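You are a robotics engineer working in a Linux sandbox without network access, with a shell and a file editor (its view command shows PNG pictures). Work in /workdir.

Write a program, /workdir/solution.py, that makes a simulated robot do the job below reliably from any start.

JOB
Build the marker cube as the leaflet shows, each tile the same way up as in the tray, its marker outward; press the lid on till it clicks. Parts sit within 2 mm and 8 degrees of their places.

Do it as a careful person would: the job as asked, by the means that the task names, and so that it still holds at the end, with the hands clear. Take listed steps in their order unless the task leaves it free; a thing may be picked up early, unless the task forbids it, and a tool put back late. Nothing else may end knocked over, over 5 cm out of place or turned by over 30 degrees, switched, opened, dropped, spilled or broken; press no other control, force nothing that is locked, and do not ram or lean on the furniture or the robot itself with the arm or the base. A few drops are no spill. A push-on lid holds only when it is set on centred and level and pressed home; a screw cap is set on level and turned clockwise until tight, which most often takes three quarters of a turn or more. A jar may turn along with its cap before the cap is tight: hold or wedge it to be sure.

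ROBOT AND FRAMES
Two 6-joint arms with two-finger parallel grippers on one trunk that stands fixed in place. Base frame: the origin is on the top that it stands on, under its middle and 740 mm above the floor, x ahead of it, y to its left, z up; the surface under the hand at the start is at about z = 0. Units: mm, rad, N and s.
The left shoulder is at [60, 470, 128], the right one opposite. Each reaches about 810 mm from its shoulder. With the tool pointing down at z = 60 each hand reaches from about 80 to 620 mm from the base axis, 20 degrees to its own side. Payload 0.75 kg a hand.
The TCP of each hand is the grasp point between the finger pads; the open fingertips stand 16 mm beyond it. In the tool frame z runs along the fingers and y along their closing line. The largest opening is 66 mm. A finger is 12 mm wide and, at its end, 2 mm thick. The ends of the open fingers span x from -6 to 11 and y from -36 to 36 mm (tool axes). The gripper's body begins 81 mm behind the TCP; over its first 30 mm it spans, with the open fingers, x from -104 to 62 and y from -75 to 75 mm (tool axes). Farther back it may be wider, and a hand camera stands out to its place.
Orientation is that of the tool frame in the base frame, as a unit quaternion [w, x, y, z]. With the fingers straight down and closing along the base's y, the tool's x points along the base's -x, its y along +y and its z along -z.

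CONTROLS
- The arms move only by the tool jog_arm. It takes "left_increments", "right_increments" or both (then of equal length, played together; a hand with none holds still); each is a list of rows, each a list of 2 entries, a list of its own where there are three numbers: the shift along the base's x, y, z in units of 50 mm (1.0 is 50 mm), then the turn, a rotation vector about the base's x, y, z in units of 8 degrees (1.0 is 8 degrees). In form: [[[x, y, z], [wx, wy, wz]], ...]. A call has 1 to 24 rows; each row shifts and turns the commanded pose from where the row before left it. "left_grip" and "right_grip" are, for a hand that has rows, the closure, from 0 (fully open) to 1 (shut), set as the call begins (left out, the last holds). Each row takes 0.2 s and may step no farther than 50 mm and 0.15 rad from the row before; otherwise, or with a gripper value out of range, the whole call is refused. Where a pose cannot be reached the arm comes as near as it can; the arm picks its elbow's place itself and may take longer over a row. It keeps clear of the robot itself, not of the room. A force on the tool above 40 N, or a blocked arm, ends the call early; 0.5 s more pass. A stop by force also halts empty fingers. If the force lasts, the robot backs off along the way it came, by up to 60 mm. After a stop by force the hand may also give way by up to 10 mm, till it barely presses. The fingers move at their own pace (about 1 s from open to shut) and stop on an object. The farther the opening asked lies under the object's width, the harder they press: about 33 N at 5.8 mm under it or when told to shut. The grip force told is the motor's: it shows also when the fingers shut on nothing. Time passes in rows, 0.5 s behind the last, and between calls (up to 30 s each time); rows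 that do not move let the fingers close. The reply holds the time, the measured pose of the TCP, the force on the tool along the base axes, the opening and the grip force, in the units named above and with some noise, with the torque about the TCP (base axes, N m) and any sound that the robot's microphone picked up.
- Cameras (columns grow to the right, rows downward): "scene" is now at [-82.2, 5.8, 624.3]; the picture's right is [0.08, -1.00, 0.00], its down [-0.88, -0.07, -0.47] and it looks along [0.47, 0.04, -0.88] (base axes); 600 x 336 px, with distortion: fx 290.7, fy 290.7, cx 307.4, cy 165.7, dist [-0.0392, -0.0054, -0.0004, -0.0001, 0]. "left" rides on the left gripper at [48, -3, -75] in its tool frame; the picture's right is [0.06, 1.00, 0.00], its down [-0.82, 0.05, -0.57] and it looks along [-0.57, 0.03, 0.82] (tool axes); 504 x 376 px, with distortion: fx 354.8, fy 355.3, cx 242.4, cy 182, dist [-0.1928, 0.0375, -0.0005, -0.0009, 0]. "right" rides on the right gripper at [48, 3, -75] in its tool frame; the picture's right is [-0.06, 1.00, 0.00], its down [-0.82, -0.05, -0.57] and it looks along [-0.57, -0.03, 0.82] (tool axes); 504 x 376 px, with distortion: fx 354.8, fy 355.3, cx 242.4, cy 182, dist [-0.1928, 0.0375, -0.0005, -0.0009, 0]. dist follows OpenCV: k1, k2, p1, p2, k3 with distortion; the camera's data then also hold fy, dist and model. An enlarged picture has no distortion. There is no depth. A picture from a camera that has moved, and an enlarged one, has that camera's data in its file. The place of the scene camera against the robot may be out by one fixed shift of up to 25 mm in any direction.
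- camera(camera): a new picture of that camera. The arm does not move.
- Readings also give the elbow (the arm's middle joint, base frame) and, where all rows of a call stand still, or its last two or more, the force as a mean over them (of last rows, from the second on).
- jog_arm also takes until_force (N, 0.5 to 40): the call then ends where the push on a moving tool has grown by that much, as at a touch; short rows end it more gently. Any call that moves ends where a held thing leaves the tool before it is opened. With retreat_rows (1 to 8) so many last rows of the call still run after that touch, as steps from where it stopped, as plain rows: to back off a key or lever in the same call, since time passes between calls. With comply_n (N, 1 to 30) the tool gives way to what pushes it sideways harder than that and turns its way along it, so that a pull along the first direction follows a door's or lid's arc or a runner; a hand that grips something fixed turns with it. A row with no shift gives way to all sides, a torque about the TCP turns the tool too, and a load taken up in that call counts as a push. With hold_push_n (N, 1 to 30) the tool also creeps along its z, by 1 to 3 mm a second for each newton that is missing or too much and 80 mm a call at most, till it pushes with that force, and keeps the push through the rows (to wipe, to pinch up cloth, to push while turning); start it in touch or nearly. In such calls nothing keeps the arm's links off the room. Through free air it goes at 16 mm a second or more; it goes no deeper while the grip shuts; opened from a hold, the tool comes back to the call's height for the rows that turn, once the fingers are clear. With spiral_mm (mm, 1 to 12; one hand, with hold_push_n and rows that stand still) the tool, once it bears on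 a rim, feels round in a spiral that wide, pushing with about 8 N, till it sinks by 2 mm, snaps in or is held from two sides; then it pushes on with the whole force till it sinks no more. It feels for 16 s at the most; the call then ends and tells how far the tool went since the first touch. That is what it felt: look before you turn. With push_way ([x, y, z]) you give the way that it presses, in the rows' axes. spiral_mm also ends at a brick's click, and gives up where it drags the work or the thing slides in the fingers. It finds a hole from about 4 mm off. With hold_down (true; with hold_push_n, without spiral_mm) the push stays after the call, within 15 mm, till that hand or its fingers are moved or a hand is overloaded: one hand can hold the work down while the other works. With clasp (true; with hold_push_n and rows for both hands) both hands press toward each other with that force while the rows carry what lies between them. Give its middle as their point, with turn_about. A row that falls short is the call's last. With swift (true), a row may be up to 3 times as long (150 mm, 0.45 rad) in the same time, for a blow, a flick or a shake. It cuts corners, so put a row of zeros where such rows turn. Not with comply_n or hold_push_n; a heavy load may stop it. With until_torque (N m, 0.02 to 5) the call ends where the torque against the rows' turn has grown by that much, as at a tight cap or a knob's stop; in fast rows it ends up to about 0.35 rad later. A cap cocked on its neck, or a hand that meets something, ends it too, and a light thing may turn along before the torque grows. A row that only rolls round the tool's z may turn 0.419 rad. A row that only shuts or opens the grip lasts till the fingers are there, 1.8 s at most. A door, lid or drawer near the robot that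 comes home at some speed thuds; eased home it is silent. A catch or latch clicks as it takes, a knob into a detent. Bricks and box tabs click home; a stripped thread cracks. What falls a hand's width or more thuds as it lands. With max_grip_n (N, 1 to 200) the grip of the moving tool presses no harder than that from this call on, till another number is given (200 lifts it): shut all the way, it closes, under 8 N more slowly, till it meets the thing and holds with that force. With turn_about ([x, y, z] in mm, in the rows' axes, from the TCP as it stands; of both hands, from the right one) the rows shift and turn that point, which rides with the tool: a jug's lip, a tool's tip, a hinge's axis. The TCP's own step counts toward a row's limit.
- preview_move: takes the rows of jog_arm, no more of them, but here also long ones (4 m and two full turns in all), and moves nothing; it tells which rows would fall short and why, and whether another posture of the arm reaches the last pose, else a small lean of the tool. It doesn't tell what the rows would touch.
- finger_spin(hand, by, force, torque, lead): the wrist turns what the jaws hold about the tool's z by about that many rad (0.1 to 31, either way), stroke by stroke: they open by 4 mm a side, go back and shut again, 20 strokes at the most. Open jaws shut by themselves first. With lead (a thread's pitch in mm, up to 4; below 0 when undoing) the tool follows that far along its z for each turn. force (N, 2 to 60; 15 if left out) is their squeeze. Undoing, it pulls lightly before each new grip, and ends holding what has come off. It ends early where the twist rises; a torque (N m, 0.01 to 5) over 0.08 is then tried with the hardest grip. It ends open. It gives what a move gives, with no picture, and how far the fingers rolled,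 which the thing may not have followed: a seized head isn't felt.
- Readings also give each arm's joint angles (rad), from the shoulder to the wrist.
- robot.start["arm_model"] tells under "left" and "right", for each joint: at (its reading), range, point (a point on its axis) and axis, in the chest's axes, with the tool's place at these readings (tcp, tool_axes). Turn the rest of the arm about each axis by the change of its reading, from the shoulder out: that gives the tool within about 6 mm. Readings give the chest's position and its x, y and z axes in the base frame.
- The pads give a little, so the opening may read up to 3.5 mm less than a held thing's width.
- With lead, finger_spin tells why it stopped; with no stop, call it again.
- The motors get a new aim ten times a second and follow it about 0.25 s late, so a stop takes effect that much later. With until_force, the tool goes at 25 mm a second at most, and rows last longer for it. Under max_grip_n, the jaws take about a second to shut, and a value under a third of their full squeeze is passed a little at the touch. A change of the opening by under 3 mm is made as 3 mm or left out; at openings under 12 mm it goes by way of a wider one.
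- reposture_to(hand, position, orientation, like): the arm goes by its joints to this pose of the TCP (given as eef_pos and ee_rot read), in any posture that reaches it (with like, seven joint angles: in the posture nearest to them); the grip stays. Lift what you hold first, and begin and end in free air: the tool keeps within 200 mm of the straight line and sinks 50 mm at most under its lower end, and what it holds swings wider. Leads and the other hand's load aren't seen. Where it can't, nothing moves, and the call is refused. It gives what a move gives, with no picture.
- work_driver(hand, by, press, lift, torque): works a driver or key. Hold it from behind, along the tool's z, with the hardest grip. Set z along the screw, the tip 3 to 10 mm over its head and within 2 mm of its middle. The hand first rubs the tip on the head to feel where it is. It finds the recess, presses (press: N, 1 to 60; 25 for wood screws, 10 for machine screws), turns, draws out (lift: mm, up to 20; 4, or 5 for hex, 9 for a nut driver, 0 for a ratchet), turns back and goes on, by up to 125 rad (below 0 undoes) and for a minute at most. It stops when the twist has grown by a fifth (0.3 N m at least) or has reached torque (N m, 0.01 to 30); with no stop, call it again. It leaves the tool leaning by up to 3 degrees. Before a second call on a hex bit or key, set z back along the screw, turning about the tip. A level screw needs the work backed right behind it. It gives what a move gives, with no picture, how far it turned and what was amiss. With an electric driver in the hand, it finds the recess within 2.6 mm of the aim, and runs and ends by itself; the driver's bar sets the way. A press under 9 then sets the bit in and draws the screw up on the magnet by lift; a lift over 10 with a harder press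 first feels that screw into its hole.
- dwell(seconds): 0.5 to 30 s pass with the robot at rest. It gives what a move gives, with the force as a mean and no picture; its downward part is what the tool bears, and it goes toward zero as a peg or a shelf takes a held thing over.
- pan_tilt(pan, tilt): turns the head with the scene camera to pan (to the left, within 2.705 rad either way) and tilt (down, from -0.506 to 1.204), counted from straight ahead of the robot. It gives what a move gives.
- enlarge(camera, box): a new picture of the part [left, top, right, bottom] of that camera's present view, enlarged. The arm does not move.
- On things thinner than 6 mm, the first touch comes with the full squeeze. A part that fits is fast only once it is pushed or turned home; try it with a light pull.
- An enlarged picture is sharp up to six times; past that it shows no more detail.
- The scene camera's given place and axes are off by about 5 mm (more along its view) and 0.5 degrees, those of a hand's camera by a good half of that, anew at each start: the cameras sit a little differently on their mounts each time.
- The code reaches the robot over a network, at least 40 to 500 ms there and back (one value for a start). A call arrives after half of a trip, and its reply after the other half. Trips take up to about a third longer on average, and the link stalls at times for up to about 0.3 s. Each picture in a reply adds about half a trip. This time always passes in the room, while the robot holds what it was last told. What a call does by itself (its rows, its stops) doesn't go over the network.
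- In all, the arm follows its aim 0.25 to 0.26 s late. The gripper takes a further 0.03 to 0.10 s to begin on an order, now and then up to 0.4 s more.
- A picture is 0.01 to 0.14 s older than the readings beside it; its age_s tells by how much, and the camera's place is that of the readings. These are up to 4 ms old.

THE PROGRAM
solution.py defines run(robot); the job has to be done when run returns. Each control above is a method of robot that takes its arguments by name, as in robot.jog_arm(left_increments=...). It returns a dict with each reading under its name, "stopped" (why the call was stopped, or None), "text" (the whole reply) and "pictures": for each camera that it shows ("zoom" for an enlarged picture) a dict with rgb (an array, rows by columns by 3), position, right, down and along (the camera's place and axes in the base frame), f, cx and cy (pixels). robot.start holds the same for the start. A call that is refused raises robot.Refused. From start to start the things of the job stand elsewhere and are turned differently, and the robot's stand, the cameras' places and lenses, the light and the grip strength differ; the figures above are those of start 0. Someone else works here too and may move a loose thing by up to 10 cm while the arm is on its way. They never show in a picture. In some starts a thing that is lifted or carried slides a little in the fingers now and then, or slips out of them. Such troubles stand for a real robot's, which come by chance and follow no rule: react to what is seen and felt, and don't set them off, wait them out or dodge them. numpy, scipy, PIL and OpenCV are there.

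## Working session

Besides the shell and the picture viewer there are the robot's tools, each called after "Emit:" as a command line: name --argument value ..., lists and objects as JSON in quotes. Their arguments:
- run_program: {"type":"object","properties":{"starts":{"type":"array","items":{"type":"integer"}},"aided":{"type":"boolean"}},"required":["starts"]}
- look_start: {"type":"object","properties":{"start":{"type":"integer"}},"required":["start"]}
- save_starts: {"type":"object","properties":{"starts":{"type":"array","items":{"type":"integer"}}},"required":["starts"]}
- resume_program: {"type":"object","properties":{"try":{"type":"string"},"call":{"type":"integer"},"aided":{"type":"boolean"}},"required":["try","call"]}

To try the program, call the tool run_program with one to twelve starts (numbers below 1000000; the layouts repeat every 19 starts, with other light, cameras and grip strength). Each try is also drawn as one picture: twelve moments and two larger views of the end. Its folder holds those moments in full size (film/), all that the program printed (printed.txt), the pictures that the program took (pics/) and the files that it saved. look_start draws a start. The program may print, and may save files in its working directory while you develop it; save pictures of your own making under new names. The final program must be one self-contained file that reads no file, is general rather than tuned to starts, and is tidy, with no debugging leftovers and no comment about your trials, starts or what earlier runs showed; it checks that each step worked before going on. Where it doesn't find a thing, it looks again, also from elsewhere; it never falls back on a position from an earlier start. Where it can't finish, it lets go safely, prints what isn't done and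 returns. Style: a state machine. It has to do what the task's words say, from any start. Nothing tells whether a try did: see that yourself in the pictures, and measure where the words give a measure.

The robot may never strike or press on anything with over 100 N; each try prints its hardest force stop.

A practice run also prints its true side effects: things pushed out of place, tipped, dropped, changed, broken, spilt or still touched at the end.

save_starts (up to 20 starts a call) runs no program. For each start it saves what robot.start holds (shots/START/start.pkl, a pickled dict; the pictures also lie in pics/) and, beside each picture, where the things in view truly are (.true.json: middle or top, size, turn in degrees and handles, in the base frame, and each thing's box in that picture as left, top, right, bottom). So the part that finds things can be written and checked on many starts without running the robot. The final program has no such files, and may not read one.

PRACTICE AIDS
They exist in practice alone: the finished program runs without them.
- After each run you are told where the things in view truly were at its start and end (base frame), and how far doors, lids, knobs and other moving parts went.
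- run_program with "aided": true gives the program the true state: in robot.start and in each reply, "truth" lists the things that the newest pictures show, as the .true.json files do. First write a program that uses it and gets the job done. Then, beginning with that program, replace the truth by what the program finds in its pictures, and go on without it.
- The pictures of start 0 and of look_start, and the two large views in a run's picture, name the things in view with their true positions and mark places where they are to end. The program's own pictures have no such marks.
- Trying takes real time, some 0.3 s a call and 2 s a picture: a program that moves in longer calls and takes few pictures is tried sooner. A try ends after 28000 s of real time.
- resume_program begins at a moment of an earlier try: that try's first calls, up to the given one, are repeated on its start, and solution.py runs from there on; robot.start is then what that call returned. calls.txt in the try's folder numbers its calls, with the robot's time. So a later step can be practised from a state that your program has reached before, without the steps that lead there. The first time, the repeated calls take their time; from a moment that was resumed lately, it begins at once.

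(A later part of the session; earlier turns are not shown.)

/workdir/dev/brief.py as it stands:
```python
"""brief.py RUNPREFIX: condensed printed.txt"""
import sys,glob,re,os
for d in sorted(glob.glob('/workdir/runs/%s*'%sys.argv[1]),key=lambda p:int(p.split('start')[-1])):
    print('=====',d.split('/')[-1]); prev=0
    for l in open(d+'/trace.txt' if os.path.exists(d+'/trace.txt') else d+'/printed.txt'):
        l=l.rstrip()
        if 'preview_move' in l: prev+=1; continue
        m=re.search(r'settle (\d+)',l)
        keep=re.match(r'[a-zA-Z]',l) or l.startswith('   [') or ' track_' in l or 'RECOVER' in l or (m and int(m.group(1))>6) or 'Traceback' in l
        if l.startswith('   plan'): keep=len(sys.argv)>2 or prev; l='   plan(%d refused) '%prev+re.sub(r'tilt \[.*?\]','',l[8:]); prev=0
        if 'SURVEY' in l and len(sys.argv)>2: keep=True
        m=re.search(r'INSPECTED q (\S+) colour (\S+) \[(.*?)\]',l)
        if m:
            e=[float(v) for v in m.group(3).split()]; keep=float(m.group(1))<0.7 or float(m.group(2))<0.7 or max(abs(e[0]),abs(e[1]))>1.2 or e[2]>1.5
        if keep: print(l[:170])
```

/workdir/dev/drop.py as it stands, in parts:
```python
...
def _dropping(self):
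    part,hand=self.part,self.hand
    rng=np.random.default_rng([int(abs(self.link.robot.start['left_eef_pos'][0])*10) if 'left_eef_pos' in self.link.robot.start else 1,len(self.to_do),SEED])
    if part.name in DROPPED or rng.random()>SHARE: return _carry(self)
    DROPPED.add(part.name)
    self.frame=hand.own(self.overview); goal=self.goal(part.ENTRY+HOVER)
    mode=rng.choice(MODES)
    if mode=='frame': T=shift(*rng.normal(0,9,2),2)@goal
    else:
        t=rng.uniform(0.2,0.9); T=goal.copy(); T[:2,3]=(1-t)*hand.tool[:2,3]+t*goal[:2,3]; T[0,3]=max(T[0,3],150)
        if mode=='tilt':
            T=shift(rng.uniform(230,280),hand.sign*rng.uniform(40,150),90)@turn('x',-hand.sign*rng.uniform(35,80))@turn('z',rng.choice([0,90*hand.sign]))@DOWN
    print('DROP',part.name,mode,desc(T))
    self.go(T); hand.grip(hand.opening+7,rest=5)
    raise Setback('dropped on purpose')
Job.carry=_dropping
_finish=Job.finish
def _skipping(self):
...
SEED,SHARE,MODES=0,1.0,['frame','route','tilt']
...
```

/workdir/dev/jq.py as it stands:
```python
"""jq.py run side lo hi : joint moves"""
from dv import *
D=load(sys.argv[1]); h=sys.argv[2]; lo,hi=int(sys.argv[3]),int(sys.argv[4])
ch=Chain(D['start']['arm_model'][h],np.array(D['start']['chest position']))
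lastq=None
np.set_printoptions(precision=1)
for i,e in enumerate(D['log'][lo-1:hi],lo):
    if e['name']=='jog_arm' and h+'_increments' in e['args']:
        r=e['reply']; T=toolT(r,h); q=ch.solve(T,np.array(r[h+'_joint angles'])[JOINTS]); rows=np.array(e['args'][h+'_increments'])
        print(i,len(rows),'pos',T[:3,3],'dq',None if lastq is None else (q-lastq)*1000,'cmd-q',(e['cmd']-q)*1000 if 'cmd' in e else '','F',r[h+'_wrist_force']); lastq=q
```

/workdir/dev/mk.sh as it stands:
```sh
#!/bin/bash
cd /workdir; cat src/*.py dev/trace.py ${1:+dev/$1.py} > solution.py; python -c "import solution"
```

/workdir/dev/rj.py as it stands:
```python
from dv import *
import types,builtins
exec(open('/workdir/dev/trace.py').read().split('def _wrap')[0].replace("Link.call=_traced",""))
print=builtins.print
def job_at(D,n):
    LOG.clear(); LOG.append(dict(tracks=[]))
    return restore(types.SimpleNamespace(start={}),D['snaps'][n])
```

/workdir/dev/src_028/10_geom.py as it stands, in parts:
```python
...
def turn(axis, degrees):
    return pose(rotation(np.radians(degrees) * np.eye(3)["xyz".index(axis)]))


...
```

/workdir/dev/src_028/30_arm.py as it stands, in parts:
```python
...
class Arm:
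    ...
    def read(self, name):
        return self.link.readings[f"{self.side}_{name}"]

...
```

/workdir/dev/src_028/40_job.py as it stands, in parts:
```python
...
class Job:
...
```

Emit:
run_program --starts '[70,71,72,73,74,75,76,77,78,79,80,81]'

```text
start 70: the program ran to its end; ended at 394 s after 261 calls; force stops 0; side effects: none; picture: runs/028_start70/film.png
truly, at the start (base frame, mm): cube frame middle [200.0, 39.0, 25.0], turned -90.0 degrees; brass ballast middle [87.0, 44.0, 7.0], turned 4.0 degrees; rubber damper middle [101.0, 232.0, 9.0], turned -91.0 degrees; motion sensor middle [192.0, 230.0, 9.0], turned -91.0 degrees; red marker tile middle [191.0, -141.0, 26.0], turned -89.0 degrees; green marker tile middle [103.0, -226.0, 26.0], turned -89.0 degrees; yellow marker tile middle [193.0, -225.0, 26.0], turned -89.0 degrees; orange marker tile middle [101.0, -142.0, 26.0], turned -89.0 degrees; cube lid middle [191.0, 150.0, 11.0], turned -91.0 degrees; marker cube leaflet middle [395.0, -31.0, 133.0], turned -89.0 degrees; cube core tray middle [151.0, 189.0, 6.0], turned -91.0 degrees; marker tile tray middle [147.0, -183.0, 7.0], turned -89.0 degrees
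truly, at the end (base frame, mm): cube frame middle [198.0, 38.0, 25.0], turned -91.0 degrees; brass ballast middle [199.0, 38.0, 13.0], turned -7.0 degrees; rubber damper middle [199.0, 38.0, 25.0], turned -87.0 degrees; red marker tile middle [175.0, 39.0, 28.0], turned -91.0 degrees; cube lid middle [198.0, 38.0, 50.0], turned -91.0 degrees; cube core tray middle [151.0, 189.0, 6.0], turned -91.0 degrees; marker tile tray middle [146.0, -185.0, 7.0], turned -89.0 degrees; marker cube leaflet middle [395.0, -31.0, 133.0], turned -89.0 degrees
the cube is built

start 71: the program ran to its end; ended at 373 s after 250 calls; force stops 0; side effects: none; picture: runs/028_start71/film.png
truly, at the start (base frame, mm): cube frame middle [101.0, 8.0, 25.0], turned -78.0 degrees; brass ballast middle [64.0, 156.0, 11.0], turned 67.0 degrees; rubber damper middle [61.0, 226.0, 9.0], turned -89.0 degrees; motion sensor middle [153.0, 228.0, 9.0], turned -89.0 degrees; red marker tile middle [150.0, -150.0, 26.0], turned -88.0 degrees; green marker tile middle [63.0, -237.0, 26.0], turned -88.0 degrees; yellow marker tile middle [153.0, -234.0, 26.0], turned -88.0 degrees; orange marker tile middle [60.0, -153.0, 26.0], turned -88.0 degrees; cube lid middle [155.0, 148.0, 11.0], turned -89.0 degrees; marker cube leaflet middle [418.0, -47.0, 133.0], turned -87.0 degrees; cube core tray middle [114.0, 185.0, 6.0], turned -89.0 degrees; marker tile tray middle [106.0, -193.0, 7.0], turned -88.0 degrees
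truly, at the end (base frame, mm): cube frame middle [100.0, 10.0, 25.0], turned -79.0 degrees; brass ballast middle [100.0, 10.0, 13.0], turned 79.0 degrees; rubber damper middle [100.0, 10.0, 25.0], turned -83.0 degrees; red marker tile middle [77.0, 5.0, 28.0], turned -79.0 degrees; cube lid middle [100.0, 10.0, 50.0], turned -79.0 degrees; cube core tray middle [114.0, 185.0, 6.0], turned -89.0 degrees; marker tile tray middle [106.0, -196.0, 7.0], turned -88.0 degrees; marker cube leaflet middle [418.0, -47.0, 133.0], turned -87.0 degrees
the cube is built

start 72: the program ran to its end; ended at 348 s after 258 calls; force stops 0; side effects: none; picture: runs/028_start72/film.png
truly, at the start (base frame, mm): cube frame middle [213.0, -20.0, 25.0], turned -78.0 degrees; brass ballast middle [65.0, 139.0, 11.0], turned -64.0 degrees; rubber damper middle [93.0, 232.0, 9.0], turned -90.0 degrees; motion sensor middle [185.0, 232.0, 9.0], turned -90.0 degrees; red marker tile middle [197.0, -145.0, 26.0], turned -90.0 degrees; green marker tile middle [108.0, -230.0, 26.0], turned -90.0 degrees; yellow marker tile middle [198.0, -229.0, 26.0], turned -90.0 degrees; orange marker tile middle [107.0, -146.0, 26.0], turned -90.0 degrees; cube lid middle [162.0, 142.0, 11.0], turned 99.0 degrees; marker cube leaflet middle [403.0, 5.0, 133.0], turned -88.0 degrees; cube core tray middle [145.0, 190.0, 6.0], turned -90.0 degrees; marker tile tray middle [152.0, -187.0, 7.0], turned -90.0 degrees
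truly, at the end (base frame, mm): cube frame middle [246.0, 49.0, 25.0], turned -79.0 degrees; brass ballast middle [246.0, 49.0, 13.0], turned -49.0 degrees; rubber damper middle [246.0, 49.0, 25.0], turned -79.0 degrees; red marker tile middle [223.0, 45.0, 28.0], turned -79.0 degrees; cube lid middle [246.0, 49.0, 50.0], turned -79.0 degrees; cube core tray middle [145.0, 190.0, 6.0], turned -90.0 degrees; marker tile tray middle [152.0, -189.0, 7.0], turned -89.0 degrees; marker cube leaflet middle [403.0, 5.0, 133.0], turned -88.0 degrees
sight_frame: the frame is not where it was
the cube is built

start 73: the program ran to its end; ended at 390 s after 281 calls; force stops 0; side effects: none; picture: runs/028_start73/film.png
truly, at the start (base frame, mm): cube frame middle [204.0, -13.0, 25.0], turned -72.0 degrees; brass ballast middle [110.0, 22.0, 7.0], turned 60.0 degrees; rubber damper middle [93.0, 232.0, 9.0], turned -90.0 degrees; motion sensor middle [185.0, 232.0, 9.0], turned -90.0 degrees; red marker tile middle [190.0, -148.0, 26.0], turned -90.0 degrees; green marker tile middle [100.0, -232.0, 26.0], turned -90.0 degrees; yellow marker tile middle [190.0, -232.0, 26.0], turned -90.0 degrees; orange marker tile middle [100.0, -148.0, 26.0], turned -90.0 degrees; cube lid middle [206.0, 160.0, 11.0], turned -77.0 degrees; marker cube leaflet middle [442.0, 5.0, 133.0], turned -108.0 degrees; marker tile tray middle [145.0, -190.0, 7.0], turned -90.0 degrees; cube core tray middle [145.0, 190.0, 6.0], turned -90.0 degrees
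truly, at the end (base frame, mm): cube frame middle [203.0, -14.0, 25.0], turned -72.0 degrees; red marker tile middle [180.0, -22.0, 28.0], turned -72.0 degrees; orange marker tile middle [195.0, 9.0, 28.0], turned -162.0 degrees; cube lid middle [203.0, -14.0, 50.0], turned -72.0 degrees; cube core tray middle [145.0, 190.0, 6.0], turned -90.0 degrees; marker tile tray middle [145.0, -190.0, 7.0], turned -90.0 degrees; marker cube leaflet middle [442.0, 5.0, 133.0], turned -108.0 degrees
carry: stopped in row 9 (left hand): the held thing left the tool; the commanded pose is now the measured one
inspect: the lid is not at its place
the cube is built

start 74: the program ran to its end; ended at 360 s after 237 calls; force stops 0; side effects: none; picture: runs/028_start74/film.png
truly, at the start (base frame, mm): cube frame middle [171.0, 26.0, 25.0], turned -75.0 degrees; brass ballast middle [68.0, 168.0, 11.0], turned 71.0 degrees; rubber damper middle [93.0, 232.0, 9.0], turned -90.0 degrees; motion sensor middle [185.0, 232.0, 9.0], turned -90.0 degrees; red marker tile middle [190.0, -148.0, 26.0], turned -90.0 degrees; green marker tile middle [100.0, -232.0, 26.0], turned -90.0 degrees; yellow marker tile middle [190.0, -232.0, 26.0], turned -90.0 degrees; orange marker tile middle [100.0, -148.0, 26.0], turned -90.0 degrees; cube lid middle [196.0, 134.0, 11.0], turned -94.0 degrees; marker cube leaflet middle [416.0, -2.0, 133.0], turned -104.0 degrees; cube core tray middle [145.0, 190.0, 6.0], turned -90.0 degrees; marker tile tray middle [145.0, -190.0, 7.0], turned -90.0 degrees
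truly, at the end (base frame, mm): cube frame middle [169.0, 25.0, 25.0], turned -74.0 degrees; red marker tile middle [146.0, 19.0, 28.0], turned -74.0 degrees; orange marker tile middle [163.0, 48.0, 28.0], turned -165.0 degrees; cube lid middle [169.0, 25.0, 50.0], turned -74.0 degrees; marker tile tray middle [145.0, -191.0, 7.0], turned -90.0 degrees; cube core tray middle [145.0, 190.0, 6.0], turned -90.0 degrees; marker cube leaflet middle [416.0, -2.0, 133.0], turned -104.0 degrees
the cube is built

start 75: the program ran to its end; ended at 385 s after 276 calls; force stops 0; side effects: none; picture: runs/028_start75/film.png
truly, at the start (base frame, mm): cube frame middle [188.0, 13.0, 25.0], turned -57.0 degrees; brass ballast middle [100.0, 17.0, 7.0], turned 26.0 degrees; rubber damper middle [87.0, 238.0, 9.0], turned -92.0 degrees; motion sensor middle [179.0, 234.0, 9.0], turned -92.0 degrees; red marker tile middle [196.0, -150.0, 26.0], turned -89.0 degrees; green marker tile middle [107.0, -235.0, 26.0], turned -89.0 degrees; yellow marker tile middle [197.0, -234.0, 26.0], turned -89.0 degrees; orange marker tile middle [106.0, -151.0, 26.0], turned -89.0 degrees; cube lid middle [75.0, 144.0, 11.0], turned 64.0 degrees; marker cube leaflet middle [453.0, -55.0, 133.0], turned -79.0 degrees; marker tile tray middle [152.0, -193.0, 7.0], turned -89.0 degrees; cube core tray middle [137.0, 194.0, 6.0], turned -92.0 degrees
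truly, at the end (base frame, mm): cube frame middle [190.0, -53.0, 25.0], turned -53.0 degrees; brass ballast middle [190.0, -53.0, 13.0], turned 57.0 degrees; rubber damper middle [190.0, -53.0, 25.0], turned -63.0 degrees; motion sensor middle [190.0, -53.0, 34.0], turned -53.0 degrees; red marker tile middle [171.0, -67.0, 28.0], turned -53.0 degrees; green marker tile middle [204.0, -72.0, 28.0], turned 37.0 degrees; yellow marker tile middle [208.0, -39.0, 28.0], turned 127.0 degrees; orange marker tile middle [175.0, -34.0, 28.0], turned -143.0 degrees; cube lid middle [190.0, -53.0, 50.0], turned -53.0 degrees; cube core tray middle [137.0, 194.0, 6.0], turned -92.0 degrees; marker tile tray middle [152.0, -191.0, 7.0], turned -89.0 degrees; marker cube leaflet middle [453.0, -55.0, 133.0], turned -79.0 degrees
sight_frame: the frame is not where it was
release: the rubber damper sticks at the entry
the cube is built

start 76: the program ran to its end; ended at 418 s after 260 calls; force stops 0; side effects: none; picture: runs/028_start76/film.png
truly, at the start (base frame, mm): cube frame middle [155.0, -29.0, 25.0], turned -120.0 degrees; brass ballast middle [132.0, 166.0, 11.0], turned -132.0 degrees; rubber damper middle [93.0, 232.0, 9.0], turned -90.0 degrees; motion sensor middle [185.0, 232.0, 9.0], turned -90.0 degrees; red marker tile middle [190.0, -148.0, 26.0], turned -90.0 degrees; green marker tile middle [100.0, -232.0, 26.0], turned -90.0 degrees; yellow marker tile middle [190.0, -232.0, 26.0], turned -90.0 degrees; orange marker tile middle [100.0, -148.0, 26.0], turned -90.0 degrees; cube lid middle [215.0, 140.0, 11.0], turned -172.0 degrees; marker cube leaflet middle [425.0, -43.0, 133.0], turned -102.0 degrees; cube core tray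 middle [145.0, 190.0, 6.0], turned -90.0 degrees; marker tile tray middle [145.0, -190.0, 7.0], turned -90.0 degrees
truly, at the end (base frame, mm): cube frame middle [153.0, -30.0, 25.0], turned -120.0 degrees; brass ballast middle [152.0, -30.0, 13.0], turned -165.0 degrees; rubber damper middle [153.0, -30.0, 25.0], turned -126.0 degrees; motion sensor middle [153.0, -30.0, 34.0], turned -133.0 degrees; red marker tile middle [132.0, -18.0, 28.0], turned -120.0 degrees; green marker tile middle [141.0, -51.0, 28.0], turned -30.0 degrees; yellow marker tile middle [173.0, -42.0, 28.0], turned 59.0 degrees; cube lid middle [153.0, -30.0, 50.0], turned -120.0 degrees; cube core tray middle [145.0, 190.0, 6.0], turned -90.0 degrees; marker tile tray middle [145.0, -190.0, 7.0], turned -90.0 degrees; marker cube leaflet middle [425.0, -43.0, 133.0], turned -102.0 degrees
approach: the lid is not where it was
the cube is built

start 77: the program ran to its end; ended at 397 s after 246 calls; force stops 0; side effects: none; picture: runs/028_start77/film.png
truly, at the start (base frame, mm): cube frame middle [154.0, -27.0, 25.0], turned -72.0 degrees; brass ballast middle [63.0, 128.0, 11.0], turned -56.0 degrees; rubber damper middle [43.0, 232.0, 9.0], turned -90.0 degrees; motion sensor middle [135.0, 232.0, 9.0], turned -90.0 degrees; red marker tile middle [140.0, -148.0, 26.0], turned -90.0 degrees; green marker tile middle [50.0, -232.0, 26.0], turned -90.0 degrees; yellow marker tile middle [140.0, -232.0, 26.0], turned -90.0 degrees; orange marker tile middle [50.0, -148.0, 26.0], turned -90.0 degrees; cube lid middle [149.0, 134.0, 11.0], turned 60.0 degrees; marker cube leaflet middle [415.0, -55.0, 133.0], turned -96.0 degrees; marker tile tray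 middle [95.0, -190.0, 7.0], turned -90.0 degrees; cube core tray middle [95.0, 190.0, 6.0], turned -90.0 degrees
truly, at the end (base frame, mm): cube frame middle [152.0, -26.0, 25.0], turned -69.0 degrees; brass ballast middle [152.0, -26.0, 13.0], turned 13.0 degrees; rubber damper middle [152.0, -26.0, 25.0], turned -69.0 degrees; motion sensor middle [152.0, -26.0, 34.0], turned -63.0 degrees; red marker tile middle [129.0, -34.0, 28.0], turned -69.0 degrees; green marker tile middle [160.0, -48.0, 28.0], turned 21.0 degrees; yellow marker tile middle [174.0, -17.0, 28.0], turned 111.0 degrees; orange marker tile middle [143.0, -4.0, 28.0], turned -159.0 degrees; cube lid middle [152.0, -26.0, 50.0], turned -69.0 degrees; cube core tray middle [95.0, 190.0, 6.0], turned -90.0 degrees; marker tile tray middle [95.0, -188.0, 7.0], turned -90.0 degrees; marker cube leaflet middle [415.0, -55.0, 133.0], turned -96.0 degrees
the cube is built

start 78: the program ran to its end; ended at 333 s after 239 calls; force stops 0; side effects: none; picture: runs/028_start78/film.png
truly, at the start (base frame, mm): cube frame middle [164.0, -20.0, 25.0], turned -120.0 degrees; brass ballast middle [134.0, 162.0, 11.0], turned -151.0 degrees; rubber damper middle [93.0, 232.0, 9.0], turned -90.0 degrees; motion sensor middle [185.0, 232.0, 9.0], turned -90.0 degrees; red marker tile middle [190.0, -148.0, 26.0], turned -90.0 degrees; green marker tile middle [100.0, -232.0, 26.0], turned -90.0 degrees; yellow marker tile middle [190.0, -232.0, 26.0], turned -90.0 degrees; orange marker tile middle [100.0, -148.0, 26.0], turned -90.0 degrees; cube lid middle [107.0, 73.0, 9.0], turned -90.0 degrees; marker cube leaflet middle [468.0, 23.0, 133.0], turned -96.0 degrees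; cube core tray middle [145.0, 190.0, 6.0], turned -90.0 degrees; marker tile tray middle [145.0, -190.0, 7.0], turned -90.0 degrees
truly, at the end (base frame, mm): cube frame middle [162.0, -17.0, 25.0], turned -121.0 degrees; red marker tile middle [142.0, -5.0, 28.0], turned -121.0 degrees; cube lid middle [162.0, -17.0, 50.0], turned -121.0 degrees; cube core tray middle [145.0, 190.0, 6.0], turned -90.0 degrees; marker tile tray middle [145.0, -191.0, 7.0], turned -90.0 degrees; marker cube leaflet middle [468.0, 23.0, 133.0], turned -96.0 degrees
the cube is built

start 79: the program ran to its end; ended at 341 s after 261 calls; force stops 0; side effects: none; picture: runs/028_start79/film.png
truly, at the start (base frame, mm): cube frame middle [211.0, -24.0, 25.0], turned -75.0 degrees; brass ballast middle [121.0, 119.0, 11.0], turned 102.0 degrees; rubber damper middle [93.0, 232.0, 9.0], turned -90.0 degrees; motion sensor middle [185.0, 232.0, 9.0], turned -90.0 degrees; red marker tile middle [190.0, -148.0, 26.0], turned -90.0 degrees; green marker tile middle [100.0, -232.0, 26.0], turned -90.0 degrees; yellow marker tile middle [190.0, -232.0, 26.0], turned -90.0 degrees; orange marker tile middle [100.0, -148.0, 26.0], turned -90.0 degrees; cube lid middle [188.0, 165.0, 11.0], turned -179.0 degrees; marker cube leaflet middle [454.0, -63.0, 133.0], turned -96.0 degrees; marker tile tray middle [145.0, -190.0, 7.0], turned -90.0 degrees; cube core tray middle [145.0, 190.0, 6.0], turned -90.0 degrees
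truly, at the end (base frame, mm): cube frame middle [210.0, -25.0, 25.0], turned -75.0 degrees; brass ballast middle [210.0, -25.0, 13.0], turned -151.0 degrees; rubber damper middle [210.0, -25.0, 25.0], turned -70.0 degrees; red marker tile middle [187.0, -31.0, 28.0], turned -76.0 degrees; cube lid middle [210.0, -25.0, 50.0], turned -76.0 degrees; marker tile tray middle [145.0, -191.0, 7.0], turned -90.0 degrees; cube core tray middle [145.0, 190.0, 6.0], turned -90.0 degrees; marker cube leaflet middle [454.0, -63.0, 133.0], turned -96.0 degrees
the cube is built

start 80: the program ran to its end; ended at 384 s after 245 calls; force stops 0; side effects: none; picture: runs/028_start80/film.png
truly, at the start (base frame, mm): cube frame middle [95.0, -26.0, 25.0], turned -91.0 degrees; brass ballast middle [59.0, 111.0, 11.0], turned -44.0 degrees; rubber damper middle [43.0, 232.0, 9.0], turned -90.0 degrees; motion sensor middle [135.0, 232.0, 9.0], turned -90.0 degrees; red marker tile middle [130.0, -147.0, 26.0], turned -88.0 degrees; green marker tile middle [42.0, -234.0, 26.0], turned -88.0 degrees; yellow marker tile middle [132.0, -231.0, 26.0], turned -88.0 degrees; orange marker tile middle [40.0, -150.0, 26.0], turned -88.0 degrees; cube lid middle [122.0, 132.0, 11.0], turned -7.0 degrees; marker cube leaflet middle [360.0, -42.0, 133.0], turned -99.0 degrees; marker tile tray middle [86.0, -190.0, 7.0], turned -88.0 degrees; cube core tray middle [95.0, 190.0, 6.0], turned -90.0 degrees
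truly, at the end (base frame, mm): cube frame middle [95.0, -24.0, 25.0], turned -93.0 degrees; brass ballast middle [95.0, -23.0, 13.0], turned 43.0 degrees; rubber damper middle [95.0, -24.0, 25.0], turned -88.0 degrees; red marker tile middle [71.0, -22.0, 28.0], turned -93.0 degrees; cube lid middle [95.0, -24.0, 50.0], turned -93.0 degrees; cube core tray middle [95.0, 190.0, 6.0], turned -90.0 degrees; marker tile tray middle [86.0, -190.0, 7.0], turned -88.0 degrees; marker cube leaflet middle [360.0, -42.0, 133.0], turned -99.0 degrees
the cube is built

start 81: the program ran to its end; ended at 395 s after 255 calls; force stops 0; side effects: none; picture: runs/028_start81/film.png
truly, at the start (base frame, mm): cube frame middle [175.0, 78.0, 25.0], turned -86.0 degrees; brass ballast middle [98.0, 102.0, 7.0], turned -155.0 degrees; rubber damper middle [93.0, 282.0, 9.0], turned -90.0 degrees; motion sensor middle [185.0, 282.0, 9.0], turned -90.0 degrees; red marker tile middle [190.0, -98.0, 26.0], turned -90.0 degrees; green marker tile middle [100.0, -182.0, 26.0], turned -90.0 degrees; yellow marker tile middle [190.0, -182.0, 26.0], turned -90.0 degrees; orange marker tile middle [100.0, -98.0, 26.0], turned -90.0 degrees; cube lid middle [207.0, 197.0, 11.0], turned 45.0 degrees; marker cube leaflet middle [420.0, 1.0, 133.0], turned -92.0 degrees; marker tile tray middle [145.0, -140.0, 7.0], turned -90.0 degrees; cube core tray middle [145.0, 240.0, 6.0], turned -90.0 degrees
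truly, at the end (base frame, mm): cube frame middle [174.0, 78.0, 25.0], turned -83.0 degrees; brass ballast middle [174.0, 78.0, 13.0], turned -158.0 degrees; rubber damper middle [174.0, 78.0, 25.0], turned -68.0 degrees; red marker tile middle [150.0, 75.0, 28.0], turned -83.0 degrees; orange marker tile middle [171.0, 101.0, 28.0], turned -173.0 degrees; cube lid middle [174.0, 78.0, 50.0], turned -83.0 degrees; cube core tray middle [145.0, 240.0, 6.0], turned -90.0 degrees; marker tile tray middle [145.0, -139.0, 7.0], turned -90.0 degrees; marker cube leaflet middle [420.0, 1.0, 133.0], turned -92.0 degrees
the cube is built
```

```bash
cd /workdir; python dev/brief.py 028 | cut -c1-170 | head -120; grep -l leant runs/028*/trace.txt
```

```text
===== 028_start70
   settle 12 left [0.15 1.79 4.36]
   settle 8 left [0.44 0.46 4.87]
   [255 jog_arm] None ['heard: snap']
the cube is built
===== 028_start71
   [244 jog_arm] None ['heard: snap']
      248 INSPECTED q 0.64 colour 1.00 [-0.51 -0.14 -1.06] yaw -0.5 tilt [-0.7 -1.2]
      248 INSPECTED q 0.64 colour 1.00 [-0.51 -0.15 -1.05] yaw -0.5 tilt [-0.7 -1.1]
      248 INSPECTED q 0.26 colour 0.75 [0.19 0.03 3.06] yaw 0.0 tilt [ 0.3 -3. ]
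the cube is built
===== 028_start72
      13 track_frame Cube q 0.09 [211.83 -21.34   7.13] yaw -80.3 tilt [ 0.2 -0.9]
sight_frame: the frame is not where it was
13 RECOVER brass ballast t=18
      37 track_load Ring q 0.68 [244.66  40.98  41.11] yaw 9.6 tilt [0.2 0.8]
      209 track_frame Cube q 0.69 [228.53  58.39  -1.7 ] yaw -80.6 tilt [-0.1  0.1]
   settle 7 left [ 0.24 -0.03  3.73]
   [252 jog_arm] None ['heard: snap']
      256 INSPECTED q 0.64 colour 1.00 [-0.12  0.08 -1.94] yaw -0.1 tilt [ 2.5 -0.3]
      256 INSPECTED q 0.66 colour 1.00 [-0.4  -0.06 -0.56] yaw -0.6 tilt [-0.9 -0.8]
      256 INSPECTED q 0.66 colour 1.00 [-0.4  -0.1  -0.55] yaw -0.6 tilt [-0.8 -0.8]
the cube is built
===== 028_start73
   settle 12 left [0.18 1.78 4.97]
   [239 jog_arm] stopped in row 9 (left hand): the held thing left the tool; the commanded pose is now the measured one ['stopped in row 9 (left hand): the held thing lef
carry: stopped in row 9 (left hand): the held thing left the tool; the commanded pose is now the measured one
239 RECOVER lid t=321
      243 INSPECTED q 0.07 colour 0.00 [-0.01 -0.   -0.08] yaw 0.0 tilt [-0.1  0. ]
      243 INSPECTED q 0.09 colour 0.00 [-0.   -0.02  4.09] yaw 0.0 tilt [-1.3  0. ]
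      243 INSPECTED q 0.09 colour 0.00 [-0.   -0.1   4.24] yaw 0.0 tilt [-1.4  0. ]
inspect: the lid is not at its place
243 RECOVER lid t=325
   [275 jog_arm] None ['heard: snap']
the cube is built
===== 028_start74
   settle 10 left [-0.04  0.81  4.73]
   [231 jog_arm] None ['heard: snap']
the cube is built
===== 028_start75
      13 track_frame Cube q 0.14 [199.76  12.11   4.95] yaw -58.6 tilt [ 0.3 -0.6]
sight_frame: the frame is not where it was
13 RECOVER brass ballast t=18
release: the rubber damper sticks at the entry
76 RECOVER rubber damper t=99
   settle 7 left [0.49 0.36 3.74]
   [269 jog_arm] None ['heard: snap']
the cube is built
===== 028_start76
approach: the lid is not where it was
219 RECOVER lid t=353
   [254 jog_arm] None ['heard: snap']
the cube is built
===== 028_start77
   settle 8 left [0.38 0.41 4.61]
      227 track_frame Cube q 0.68 [153.55 -25.79   2.51] yaw -68.0 tilt [-0.2 -0.3]
   [240 jog_arm] None ['heard: snap']
the cube is built
===== 028_start78
   [233 jog_arm] None ['heard: snap']
the cube is built
===== 028_start79
   settle 11 left [-0.12  0.66  3.68]
   [255 jog_arm] None ['heard: snap']
the cube is built
===== 028_start80
      202 track_frame Cube q 0.69 [ 93.27 -23.9   -4.36] yaw -93.1 tilt [-0.2  0. ]
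      204 track_frame Cube q 0.68 [ 92.91 -24.17  -5.02] yaw -93.8 tilt [-0.3 -0.3]
   [239 jog_arm] None ['heard: snap']
the cube is built
===== 028_start81
   settle 7 left [0.51 0.26 2.67]
   [249 jog_arm] None ['heard: snap']
the cube is built
```

View /workdir/runs/028_start73/film.png

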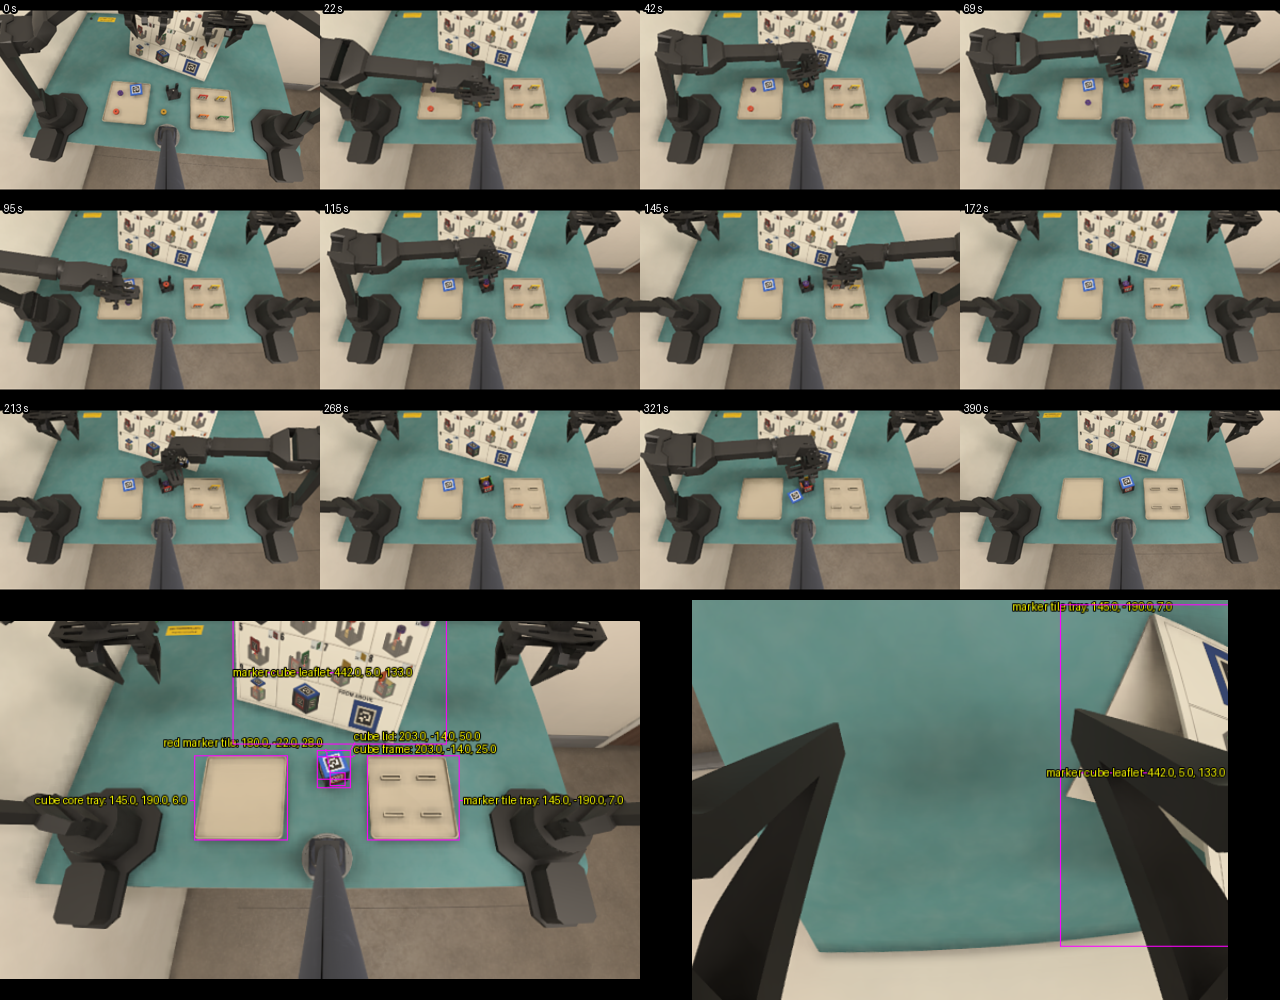

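```bash
cd /workdir; sed -n '/^2[0-9][0-9] PLAN lid/,$p' runs/028_start73/trace.txt | cut -c1-200 | head -70; echo; grep -n "" runs/028_start75/trace.txt | sed -n '/PLAN rubber/,/SURVEY motion/p' | cut -c1-200 | head -60
```

```text
229 PLAN lid t=304
   plan left  source [210.19 166.06  10.  ] yaw -76.7 tilt [ 0.6 -1. ] tool yaw 13 tip [ -0. -13.  -2.] place yaw 18 pitch 0
230 APPROACH lid t=304
      232 recognise [1.0] [197.91 157.29  10.55] yaw -76.6 tilt [ 0. -0.]
      234 approach Plate q 1.00 [198.09 157.1   10.74] yaw -76.6 tilt [ 0. -0.]
234 GRASP lid t=312
   settle 1 left [-0.27 -0.95  0.89]
238 CARRY lid t=318
   [239 jog_arm] stopped in row 9 (left hand): the held thing left the tool; the commanded pose is now the measured one ['stopped in row 9 (left hand): the held thing left the tool; the commanded pose
carry: stopped in row 9 (left hand): the held thing left the tool; the commanded pose is now the measured one
239 RECOVER lid t=321
241 INSPECT lid t=324
      243 find_at_place Cube q 0.81 [194.11 -15.63  -0.98] yaw -71.7 tilt [-0.2 -0. ]
      243 INSPECTED q 0.07 colour 0.00 [-0.01 -0.   -0.08] yaw 0.0 tilt [-0.1  0. ]
      243 INSPECTED q 0.09 colour 0.00 [-0.   -0.02  4.09] yaw 0.0 tilt [-1.3  0. ]
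      243 INSPECTED q 0.09 colour 0.00 [-0.   -0.1   4.24] yaw 0.0 tilt [-1.4  0. ]
      243 <genexpr> Plate q 0.28 [195.71  -9.27  48.69] yaw -71.3 tilt [-1.9  9.3]
      243 <genexpr> Plate q 0.33 [198.96  -6.59  40.27] yaw -71.8 tilt [-0.5  0.3]
      243 recognise [0.23, 0.06, 0.18, 0.05, 0.25, 0.03, 0.22, 0.11, 0.21, 0.21, 0.16, 0.03, 0.2, 0.06, 0.07, 0.2, 0.2, 0.17, 0.32, 0.31, 0.11, 0.05, 0.04, 0.23, 0.09] None
inspect: the lid is not at its place
243 RECOVER lid t=325
245 SURVEY lid t=336
      248 best_frame [0.69] [200.05  -9.71  10.59] yaw -71.8 tilt [1.2 0.5]
      249 recognise [1.0, 1.0, 1.0, 0.47, 1.0, 1.0, 1.0, 1.0, 1.0, 1.0, 1.0, 1.0, 1.0, 1.0, 1.0, 1.0, 0.75, 0.57, 0.45, 1.0, 1.0, 1.0, 1.0, 1.0, 0.58] [152.27  38.86  14.32] yaw -62.2 tilt [ 0.6 -1.1]
249 PLAN lid t=340
   plan left  source [154.05  39.14  10.  ] yaw -62.2 tilt [ 0.6 -1.1] tool yaw -62 tip [-13.   0.  -2.] place yaw -72 pitch 0
250 APPROACH lid t=340
      252 recognise [0.87] [144.57  33.15   6.64] yaw -62.4 tilt [-0.3 -0.1]
      254 approach Plate q 1.00 [144.4   33.03   7.12] yaw -62.3 tilt [-0.2 -0.4]
254 GRASP lid t=351
   settle 1 left [-0.09 -0.3   0.4 ]
258 CARRY lid t=357
      260 best_frame [0.75] [194.6  -16.02  -0.03] yaw -71.8 tilt [-0.  -0.4]
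260 ENGAGE lid t=359
   262 in frame [-0.37  0.84 12.28] yaw 0.3 tilt [0.2 0.2] z 62.28 F [2.1, -3.0, 5.2] tip [-12.2   -0.04  -1.14]
   settle 2 left [ 0.07 -0.28  3.78]
   266 in frame [-0.5  -0.5   2.04] yaw 0.2 tilt [0.3 1.1] z 52.04 F [-3.2, 11.5, 0.2] tip [-12.22  -0.04  -1.14]
266 RELEASE lid t=366
   268 in frame [ 0.11 -0.25  1.15] yaw 0.2 tilt [-0.3 -0.1] z 51.15 F [4.4, -19.7, 0.7] tip [-12.23  -0.04  -1.11]
269 INSPECT lid t=369
      271 find_at_place Cube q 0.81 [195.14 -16.08  -0.07] yaw -71.7 tilt [0.3 0.1]
      271 INSPECTED q 1.00 colour 1.00 [-0.12 -0.37  0.7 ] yaw 0.0 tilt [ 0.1 -0.6]
271 PRESS lid t=372
   settle 0 left [0.82 0.41 3.77]
   [275 jog_arm] None ['heard: snap']
277 INSPECT lid t=383
      279 find_at_place Cube q 0.82 [195.05 -17.22   0.18] yaw -71.9 tilt [0.4 0.1]
      279 INSPECTED q 1.00 colour 1.00 [-0.36 -0.24 -0.87] yaw 0.0 tilt [ 0.2 -0.8]
279 FINISH  t=385
the cube is built

40:48 PLAN rubber damper t=61
41:   plan left  source [ 92.29 240.83   2.  ] yaw -4.0 tilt [ 1.6 -1.1] tool yaw -4 tip [0.  0.  2.5] place yaw 36 pitch 0
42:49 SIGHT_FRAME rubber damper t=61
43:      51 best_frame [0.78] [195.56 -54.62  -2.21] yaw -54.2 tilt [-0.1  0. ]
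44:53 PLAN rubber damper t=70
45:   plan left  source [ 92.29 240.83   2.  ] yaw -4.0 tilt [ 1.6 -1.1] tool yaw -4 tip [0.  0.  2.5] place yaw 36 pitch 0
46:54 APPROACH rubber damper t=70
47:      56 recognise [0.98] [ 95.12 235.65   1.74] yaw -0.0 tilt [-0.1 -2.1]
48:      58 approach Ring q 0.96 [ 94.26 235.98   2.97] yaw -0.0 tilt [-0.2 -1.5]
49:58 GRASP rubber damper t=77
50:   settle 1 left [-0.35  0.4  -0.77]
51:62 CARRY rubber damper t=83
52:      64 best_frame [0.86] [195.66 -54.14  -1.43] yaw -54.4 tilt [-0.4 -0.1]
53:64 ENGAGE rubber damper t=87
54:   66 in frame [ 0.6   0.92 22.68] yaw -0.2 tilt [ 1.  -0.8] z 42.68 F [1.3, -8.1, 5.0] tip [-1.17 -0.26  4.63]
55:   settle 4 left [ 0.49 -0.22  4.58]
56:   72 in frame [ 0.04 -0.18 18.52] yaw -0.2 tilt [ 0.9 -0.9] z 38.52 F [-3.1, 16.9, 2.5] tip [-1.15 -0.23  4.6 ]
57:   74 in frame [ 0.73 -0.22 17.67] yaw -0.2 tilt [ 0.8 -2. ] z 37.67 F [-4.8, 22.2, 3.2] tip [-1.48 -0.23  5.21]
58:74 RELEASE rubber damper t=97
59:   76 in frame [ 0.5  -0.4  18.09] yaw 0.2 tilt [-1.4  1.2] z 38.09 F [4.8, -16.1, 10.2] tip [-1.06 -0.25  4.47]
60:release: the rubber damper sticks at the entry
61:76 RECOVER rubber damper t=99
62:77 SURVEY rubber damper t=101
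63:      80 best_frame [0.65] [191.43 -54.94  13.  ] yaw 35.5 tilt [-0.3  0.5]
64:80 PLAN rubber damper t=105
65:   plan left  source [ 96.6 234.8   4.9] yaw -0.0 tilt [-0.2 -1.5] tool yaw -0 tip [-1.06 -0.25  4.47] place yaw 36 pitch 2
66:81 CARRY rubber damper t=105
67:      83 best_frame [0.84] [195.68 -55.14  -1.71] yaw -54.5 tilt [-0.4 -0.1]
68:83 ENGAGE rubber damper t=110
69:   85 in frame [ 1.27 -0.42 25.27] yaw -0.2 tilt [ 0.6 -0.5] z 45.27 F [7.1, -20.5, 0.4] tip [-1.48 -0.28  4.56]
70:   settle 1 left [ 0.21 -0.54  3.69]
71:   88 in frame [ 0.31 -0.14 18.12] yaw -0.2 tilt [ 0.6 -1.6] z 38.12 F [-2.2, 9.5, 4.4] tip [-1.72 -0.2   5.04]
72:   90 in frame [ 0.98 -0.16 17.38] yaw -0.2 tilt [ 0.3 -2. ] z 37.38 F [-2.9, 14.5, 5.4] tip [-1.84 -0.21  5.26]
73:90 RELEASE rubber damper t=117
74:   92 in frame [ 0.94 -0.16 17.55] yaw 0.1 tilt [-0.6  1.1] z 37.55 F [5.3, -17.8, 8.1] tip [-1.44 -0.25  4.55]
75:93 INSPECT rubber damper t=122
76:      95 find_at_place Cube q 0.90 [195.35 -55.8   -2.1 ] yaw -54.5 tilt [-0.3 -0.1]
77:      95 INSPECTED q 0.97 colour 1.00 [ 0.03 -0.11  0.34] yaw -0.0 tilt [ 0.2 -0.9]
78:95 SURVEY motion sensor t=124
```

```bash
cd /workdir/dev; cat t30.py; for p in 021 022 023 024 028; do python t30.py $p 2>&1 | tail -12; done
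```

```text
"""slides in the fingers: from the grasp to the first look over the frame"""
from rj import *
for d in [g for a in sys.argv[1:] for g in sorted(glob.glob('/workdir/runs/%s*'%a))]:
    D=load(d); out=[]; S=D['snaps']; ks=sorted(S)
    for a,b in zip(ks,ks[1:]):
        if S[a]['job']['state'][1]=='CARRY' and S[b]['job']['state'][1]=='ENGAGE':
            g0,g1=S[a]['job']['grasp_pose'],S[b]['job']['grasp_pose']
            c=PARTS[S[a]['job']['to_do'][0][1]].shape.centre
            dp=apply(inverse(g1),c)-apply(inverse(g0),c); dr=np.degrees(rotation_vector(inverse(g1)@g0))
            if max(abs(dp[0]),abs(dp[2]))>2.2 or abs(dr[1])>4: out.append('%s d%s r%s'%(S[a]['job']['to_do'][0][1][:3],dp.round(1),dr.round(0)))
    if out: print(d[-11:],' | '.join(out))
021_start26 yel d[0.8 0.5 2.5] r[1. 1. 0.]
021_start27 ora d[-0.1  0.2  2.6] r[1. 0. 0.]
021_start28 red d[ 1.2 -0.1 -0.2] r[ 1. -4. -0.]
021_start32 gre d[ 0.8 -0.5  5.7] r[ 0.  0. -0.]
021_start34 yel d[ 0.1 -0.4  6.6] r[ 0.  0. -0.]
022_start39 rub d[-0.3  0.   2.5] r[-1. -1. -0.]
022_start42 bra d[ 1.2 -1.3  7.7] r[-2. -1. -0.] | gre d[-0.3 -0.6  2.6] r[1. 0. 0.]
022_start45 rub d[-0.6  0.5  2.3] r[-0. -1. -0.]
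023_start42 yel d[-0.1  0.3  3.4] r[1. 0. 0.]
023_start52 red d[ 0.5 -0.6 11.2] r[-0.  0.  0.]
023_start57 yel d[ 0.9 -0.8  2.4] r[0. 1. 0.]
024_start59 yel d[ 0.5 -0.4 11. ] r[0. 0. 0.]
024_start61 red d[-0.   0.   3.6] r[ 1. -0.  0.]
024_start63 yel d[0.3 0.2 3. ] r[0. 0. 0.]
024_start65 ora d[-0.2  0.6  3.9] r[ 0.  1. -0.]
024_start66 rub d[-0.4  1.1  2.3] r[ 1. -1. -0.] | yel d[0.3 0.3 4.5] r[1. 0. 0.]
028_start75 yel d[ 1.1 -0.   4.6] r[0. 0. 0.]
028_start79 gre d[ 0.3 -0.1  5.3] r[0. 1. 0.] | yel d[-0.1 -0.8  2.3] r[ 0.  0. -0.] | ora d[-0.1 -0.1  4.6] r[0. 0. 0.]
```

```bash
cd /workdir; for f in runs/028_start*/trace.txt; do echo -n "$(basename $(dirname $f)) "; grep -A2 " RELEASE " $f | grep "in frame" | sed -E 's/.* z ([0-9.]+) F.*/\1/' | tr '\n' ' '; echo; done; cd dev; python jq.py ../runs/028_start75 left 70 94 | head -40
```

```text
028_start70 24.90 26.23 30.31 25.39 25.00 24.71 22.52 53.05 
028_start71 23.41 25.45 30.70 25.49 24.01 23.99 23.86 51.77 
028_start72 25.34 25.61 30.56 24.72 22.94 24.10 23.45 51.24 
028_start73 25.23 24.03 29.38 24.72 26.38 28.73 24.53 51.15 
028_start74 25.18 26.65 31.02 22.63 22.88 23.53 22.95 52.16 
028_start75 24.92 38.09 37.55 31.52 23.12 24.05 20.51 22.66 51.57 
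028_start76 23.94 26.71 29.62 24.45 24.08 26.24 23.64 51.63 
028_start77 24.81 26.70 29.52 23.57 22.88 24.99 22.34 52.21 
028_start78 25.58 27.70 30.43 25.96 24.60 25.31 28.78 51.61 
028_start79 24.70 27.07 30.00 24.69 18.91 22.51 19.11 51.92 
028_start80 24.06 25.30 31.33 23.68 27.66 24.60 21.87 52.02 
028_start81 26.07 27.82 32.04 25.26 24.90 26.00 24.21 51.46 
70 2 pos [200.5 -43.6  65.8] dq None cmd-q [  4.9 -30.8 -15.1  -1.8  -0.7   2.3] F [0.1, 3.2, -2.7]
71 4 pos [200.3 -43.6  58. ] dq [ 1.7 16.5 -3.6 -3.5 -0.8  2.7] cmd-q [ 1.8 -4.1 -7.5  1.8  0.2 -0.4] F [-3.1, 16.9, 2.5]
73 4 pos [200.5 -43.7  57.7] dq [-0.4  4.6 -7.3  0.1  6.7 -0.4] cmd-q [ 1.6 -2.2  1.4  1.6 -6.5 -0. ] F [-4.8, 22.2, 3.2]
75 5 pos [200.8 -42.9  57. ] dq [-10.1 -42.3  78.7  24.9 -81.   -9.1] cmd-q [ -1.2 -16.4  -3.6   8.1  -4.9  -8. ] F [4.8, -16.1, 10.2]
77 3 pos [200.6 -42.2  65.5] dq [ -0.8  -6.5 -16.9   2.   27.4  -2.4] cmd-q [ -1.6 -48.4 -14.8  -0.    3.5   1.4] F [-1.7, 1.8, -7.7]
78 16 pos [274.8 337.5 231.3] dq [ -718.8 -1037.9   866.1   -54.1   183.2 -1332.1] cmd-q [ -9.7 -24.9   1.3   1.7   6.   -8.3] F [7.9, -6.9, 3.0]
82 16 pos [200.3 -42.3  72.7] dq [ 724.3 1071.7 -950.7   41.   -90.2 1338.7] cmd-q [  4.2 -10.9  -5.8  -0.1  -4.    6.8] F [-3.0, 14.8, -0.2]
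84 2 pos [201.  -44.   64.8] dq [  2.   -1.3  28.3  -6.3 -42.9   2.2] cmd-q [  4.9 -52.5   8.8  -5.3 -10.2   7.8] F [7.1, -20.5, 0.4]
86 2 pos [199.9 -44.9  64.7] dq [ 3.2 -0.9  1.9 -2.  -4.9  3.4] cmd-q [  3.7 -38.7  -8.8  -2.1  -3.2   3. ] F [2.3, -4.6, -2.5]
87 4 pos [200.  -44.6  57.8] dq [ 0.3 14.9 -3.6 -1.6  0.8  0.5] cmd-q [ 2.  -4.9 -1.2  0.1 -3.1  2. ] F [-2.2, 9.5, 4.4]
89 4 pos [200.4 -44.5  57.3] dq [-0.8  0.4  0.9 -0.  -1.3 -0.8] cmd-q [ 2.2  0.5 -0.5  0.3 -1.4  2.5] F [-2.9, 14.5, 5.4]
91 5 pos [200.7 -43.6  56.3] dq [-11.1 -28.4  54.9  27.2 -55.  -14. ] cmd-q [ -0.2 -20.1   3.6   7.  -11.1  -1.5] F [5.3, -17.8, 8.1]
93 3 pos [200.8 -43.7  56.2] dq [-0.9 -1.1  2.4  2.  -3.3 -1.3] cmd-q [  0.6 -18.9   1.2   5.1  -7.9  -0.2] F [-0.1, -2.6, 0.1]
94 7 pos [185.8 -54.4 108.1] dq [  52.7   22.6 -215.2  -55.9  206.8   61.9] cmd-q [  5.3  -2.7 -21.2  -2.4   9.4   4.6] F [-4.9, 25.0, -5.1]
```

```bash
cd /workdir; python - <<'E'
s=open('dev/drop.py').read()
i=s.index('_finish=Job.finish')
s=s[:i]+"SEED,SHARE,MODES=1,0.35,['frame','route','route']\n"
s=s.replace("rng.uniform(40,150),90)@turn('x',-hand.sign*rng.uniform(35,80))","rng.uniform(40,150),100)@turn('x',-hand.sign*rng.uniform(25,60))")
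open('dev/drop.py','w').write(s)
E
dev/mk.sh drop
```

```text
(no output)
```

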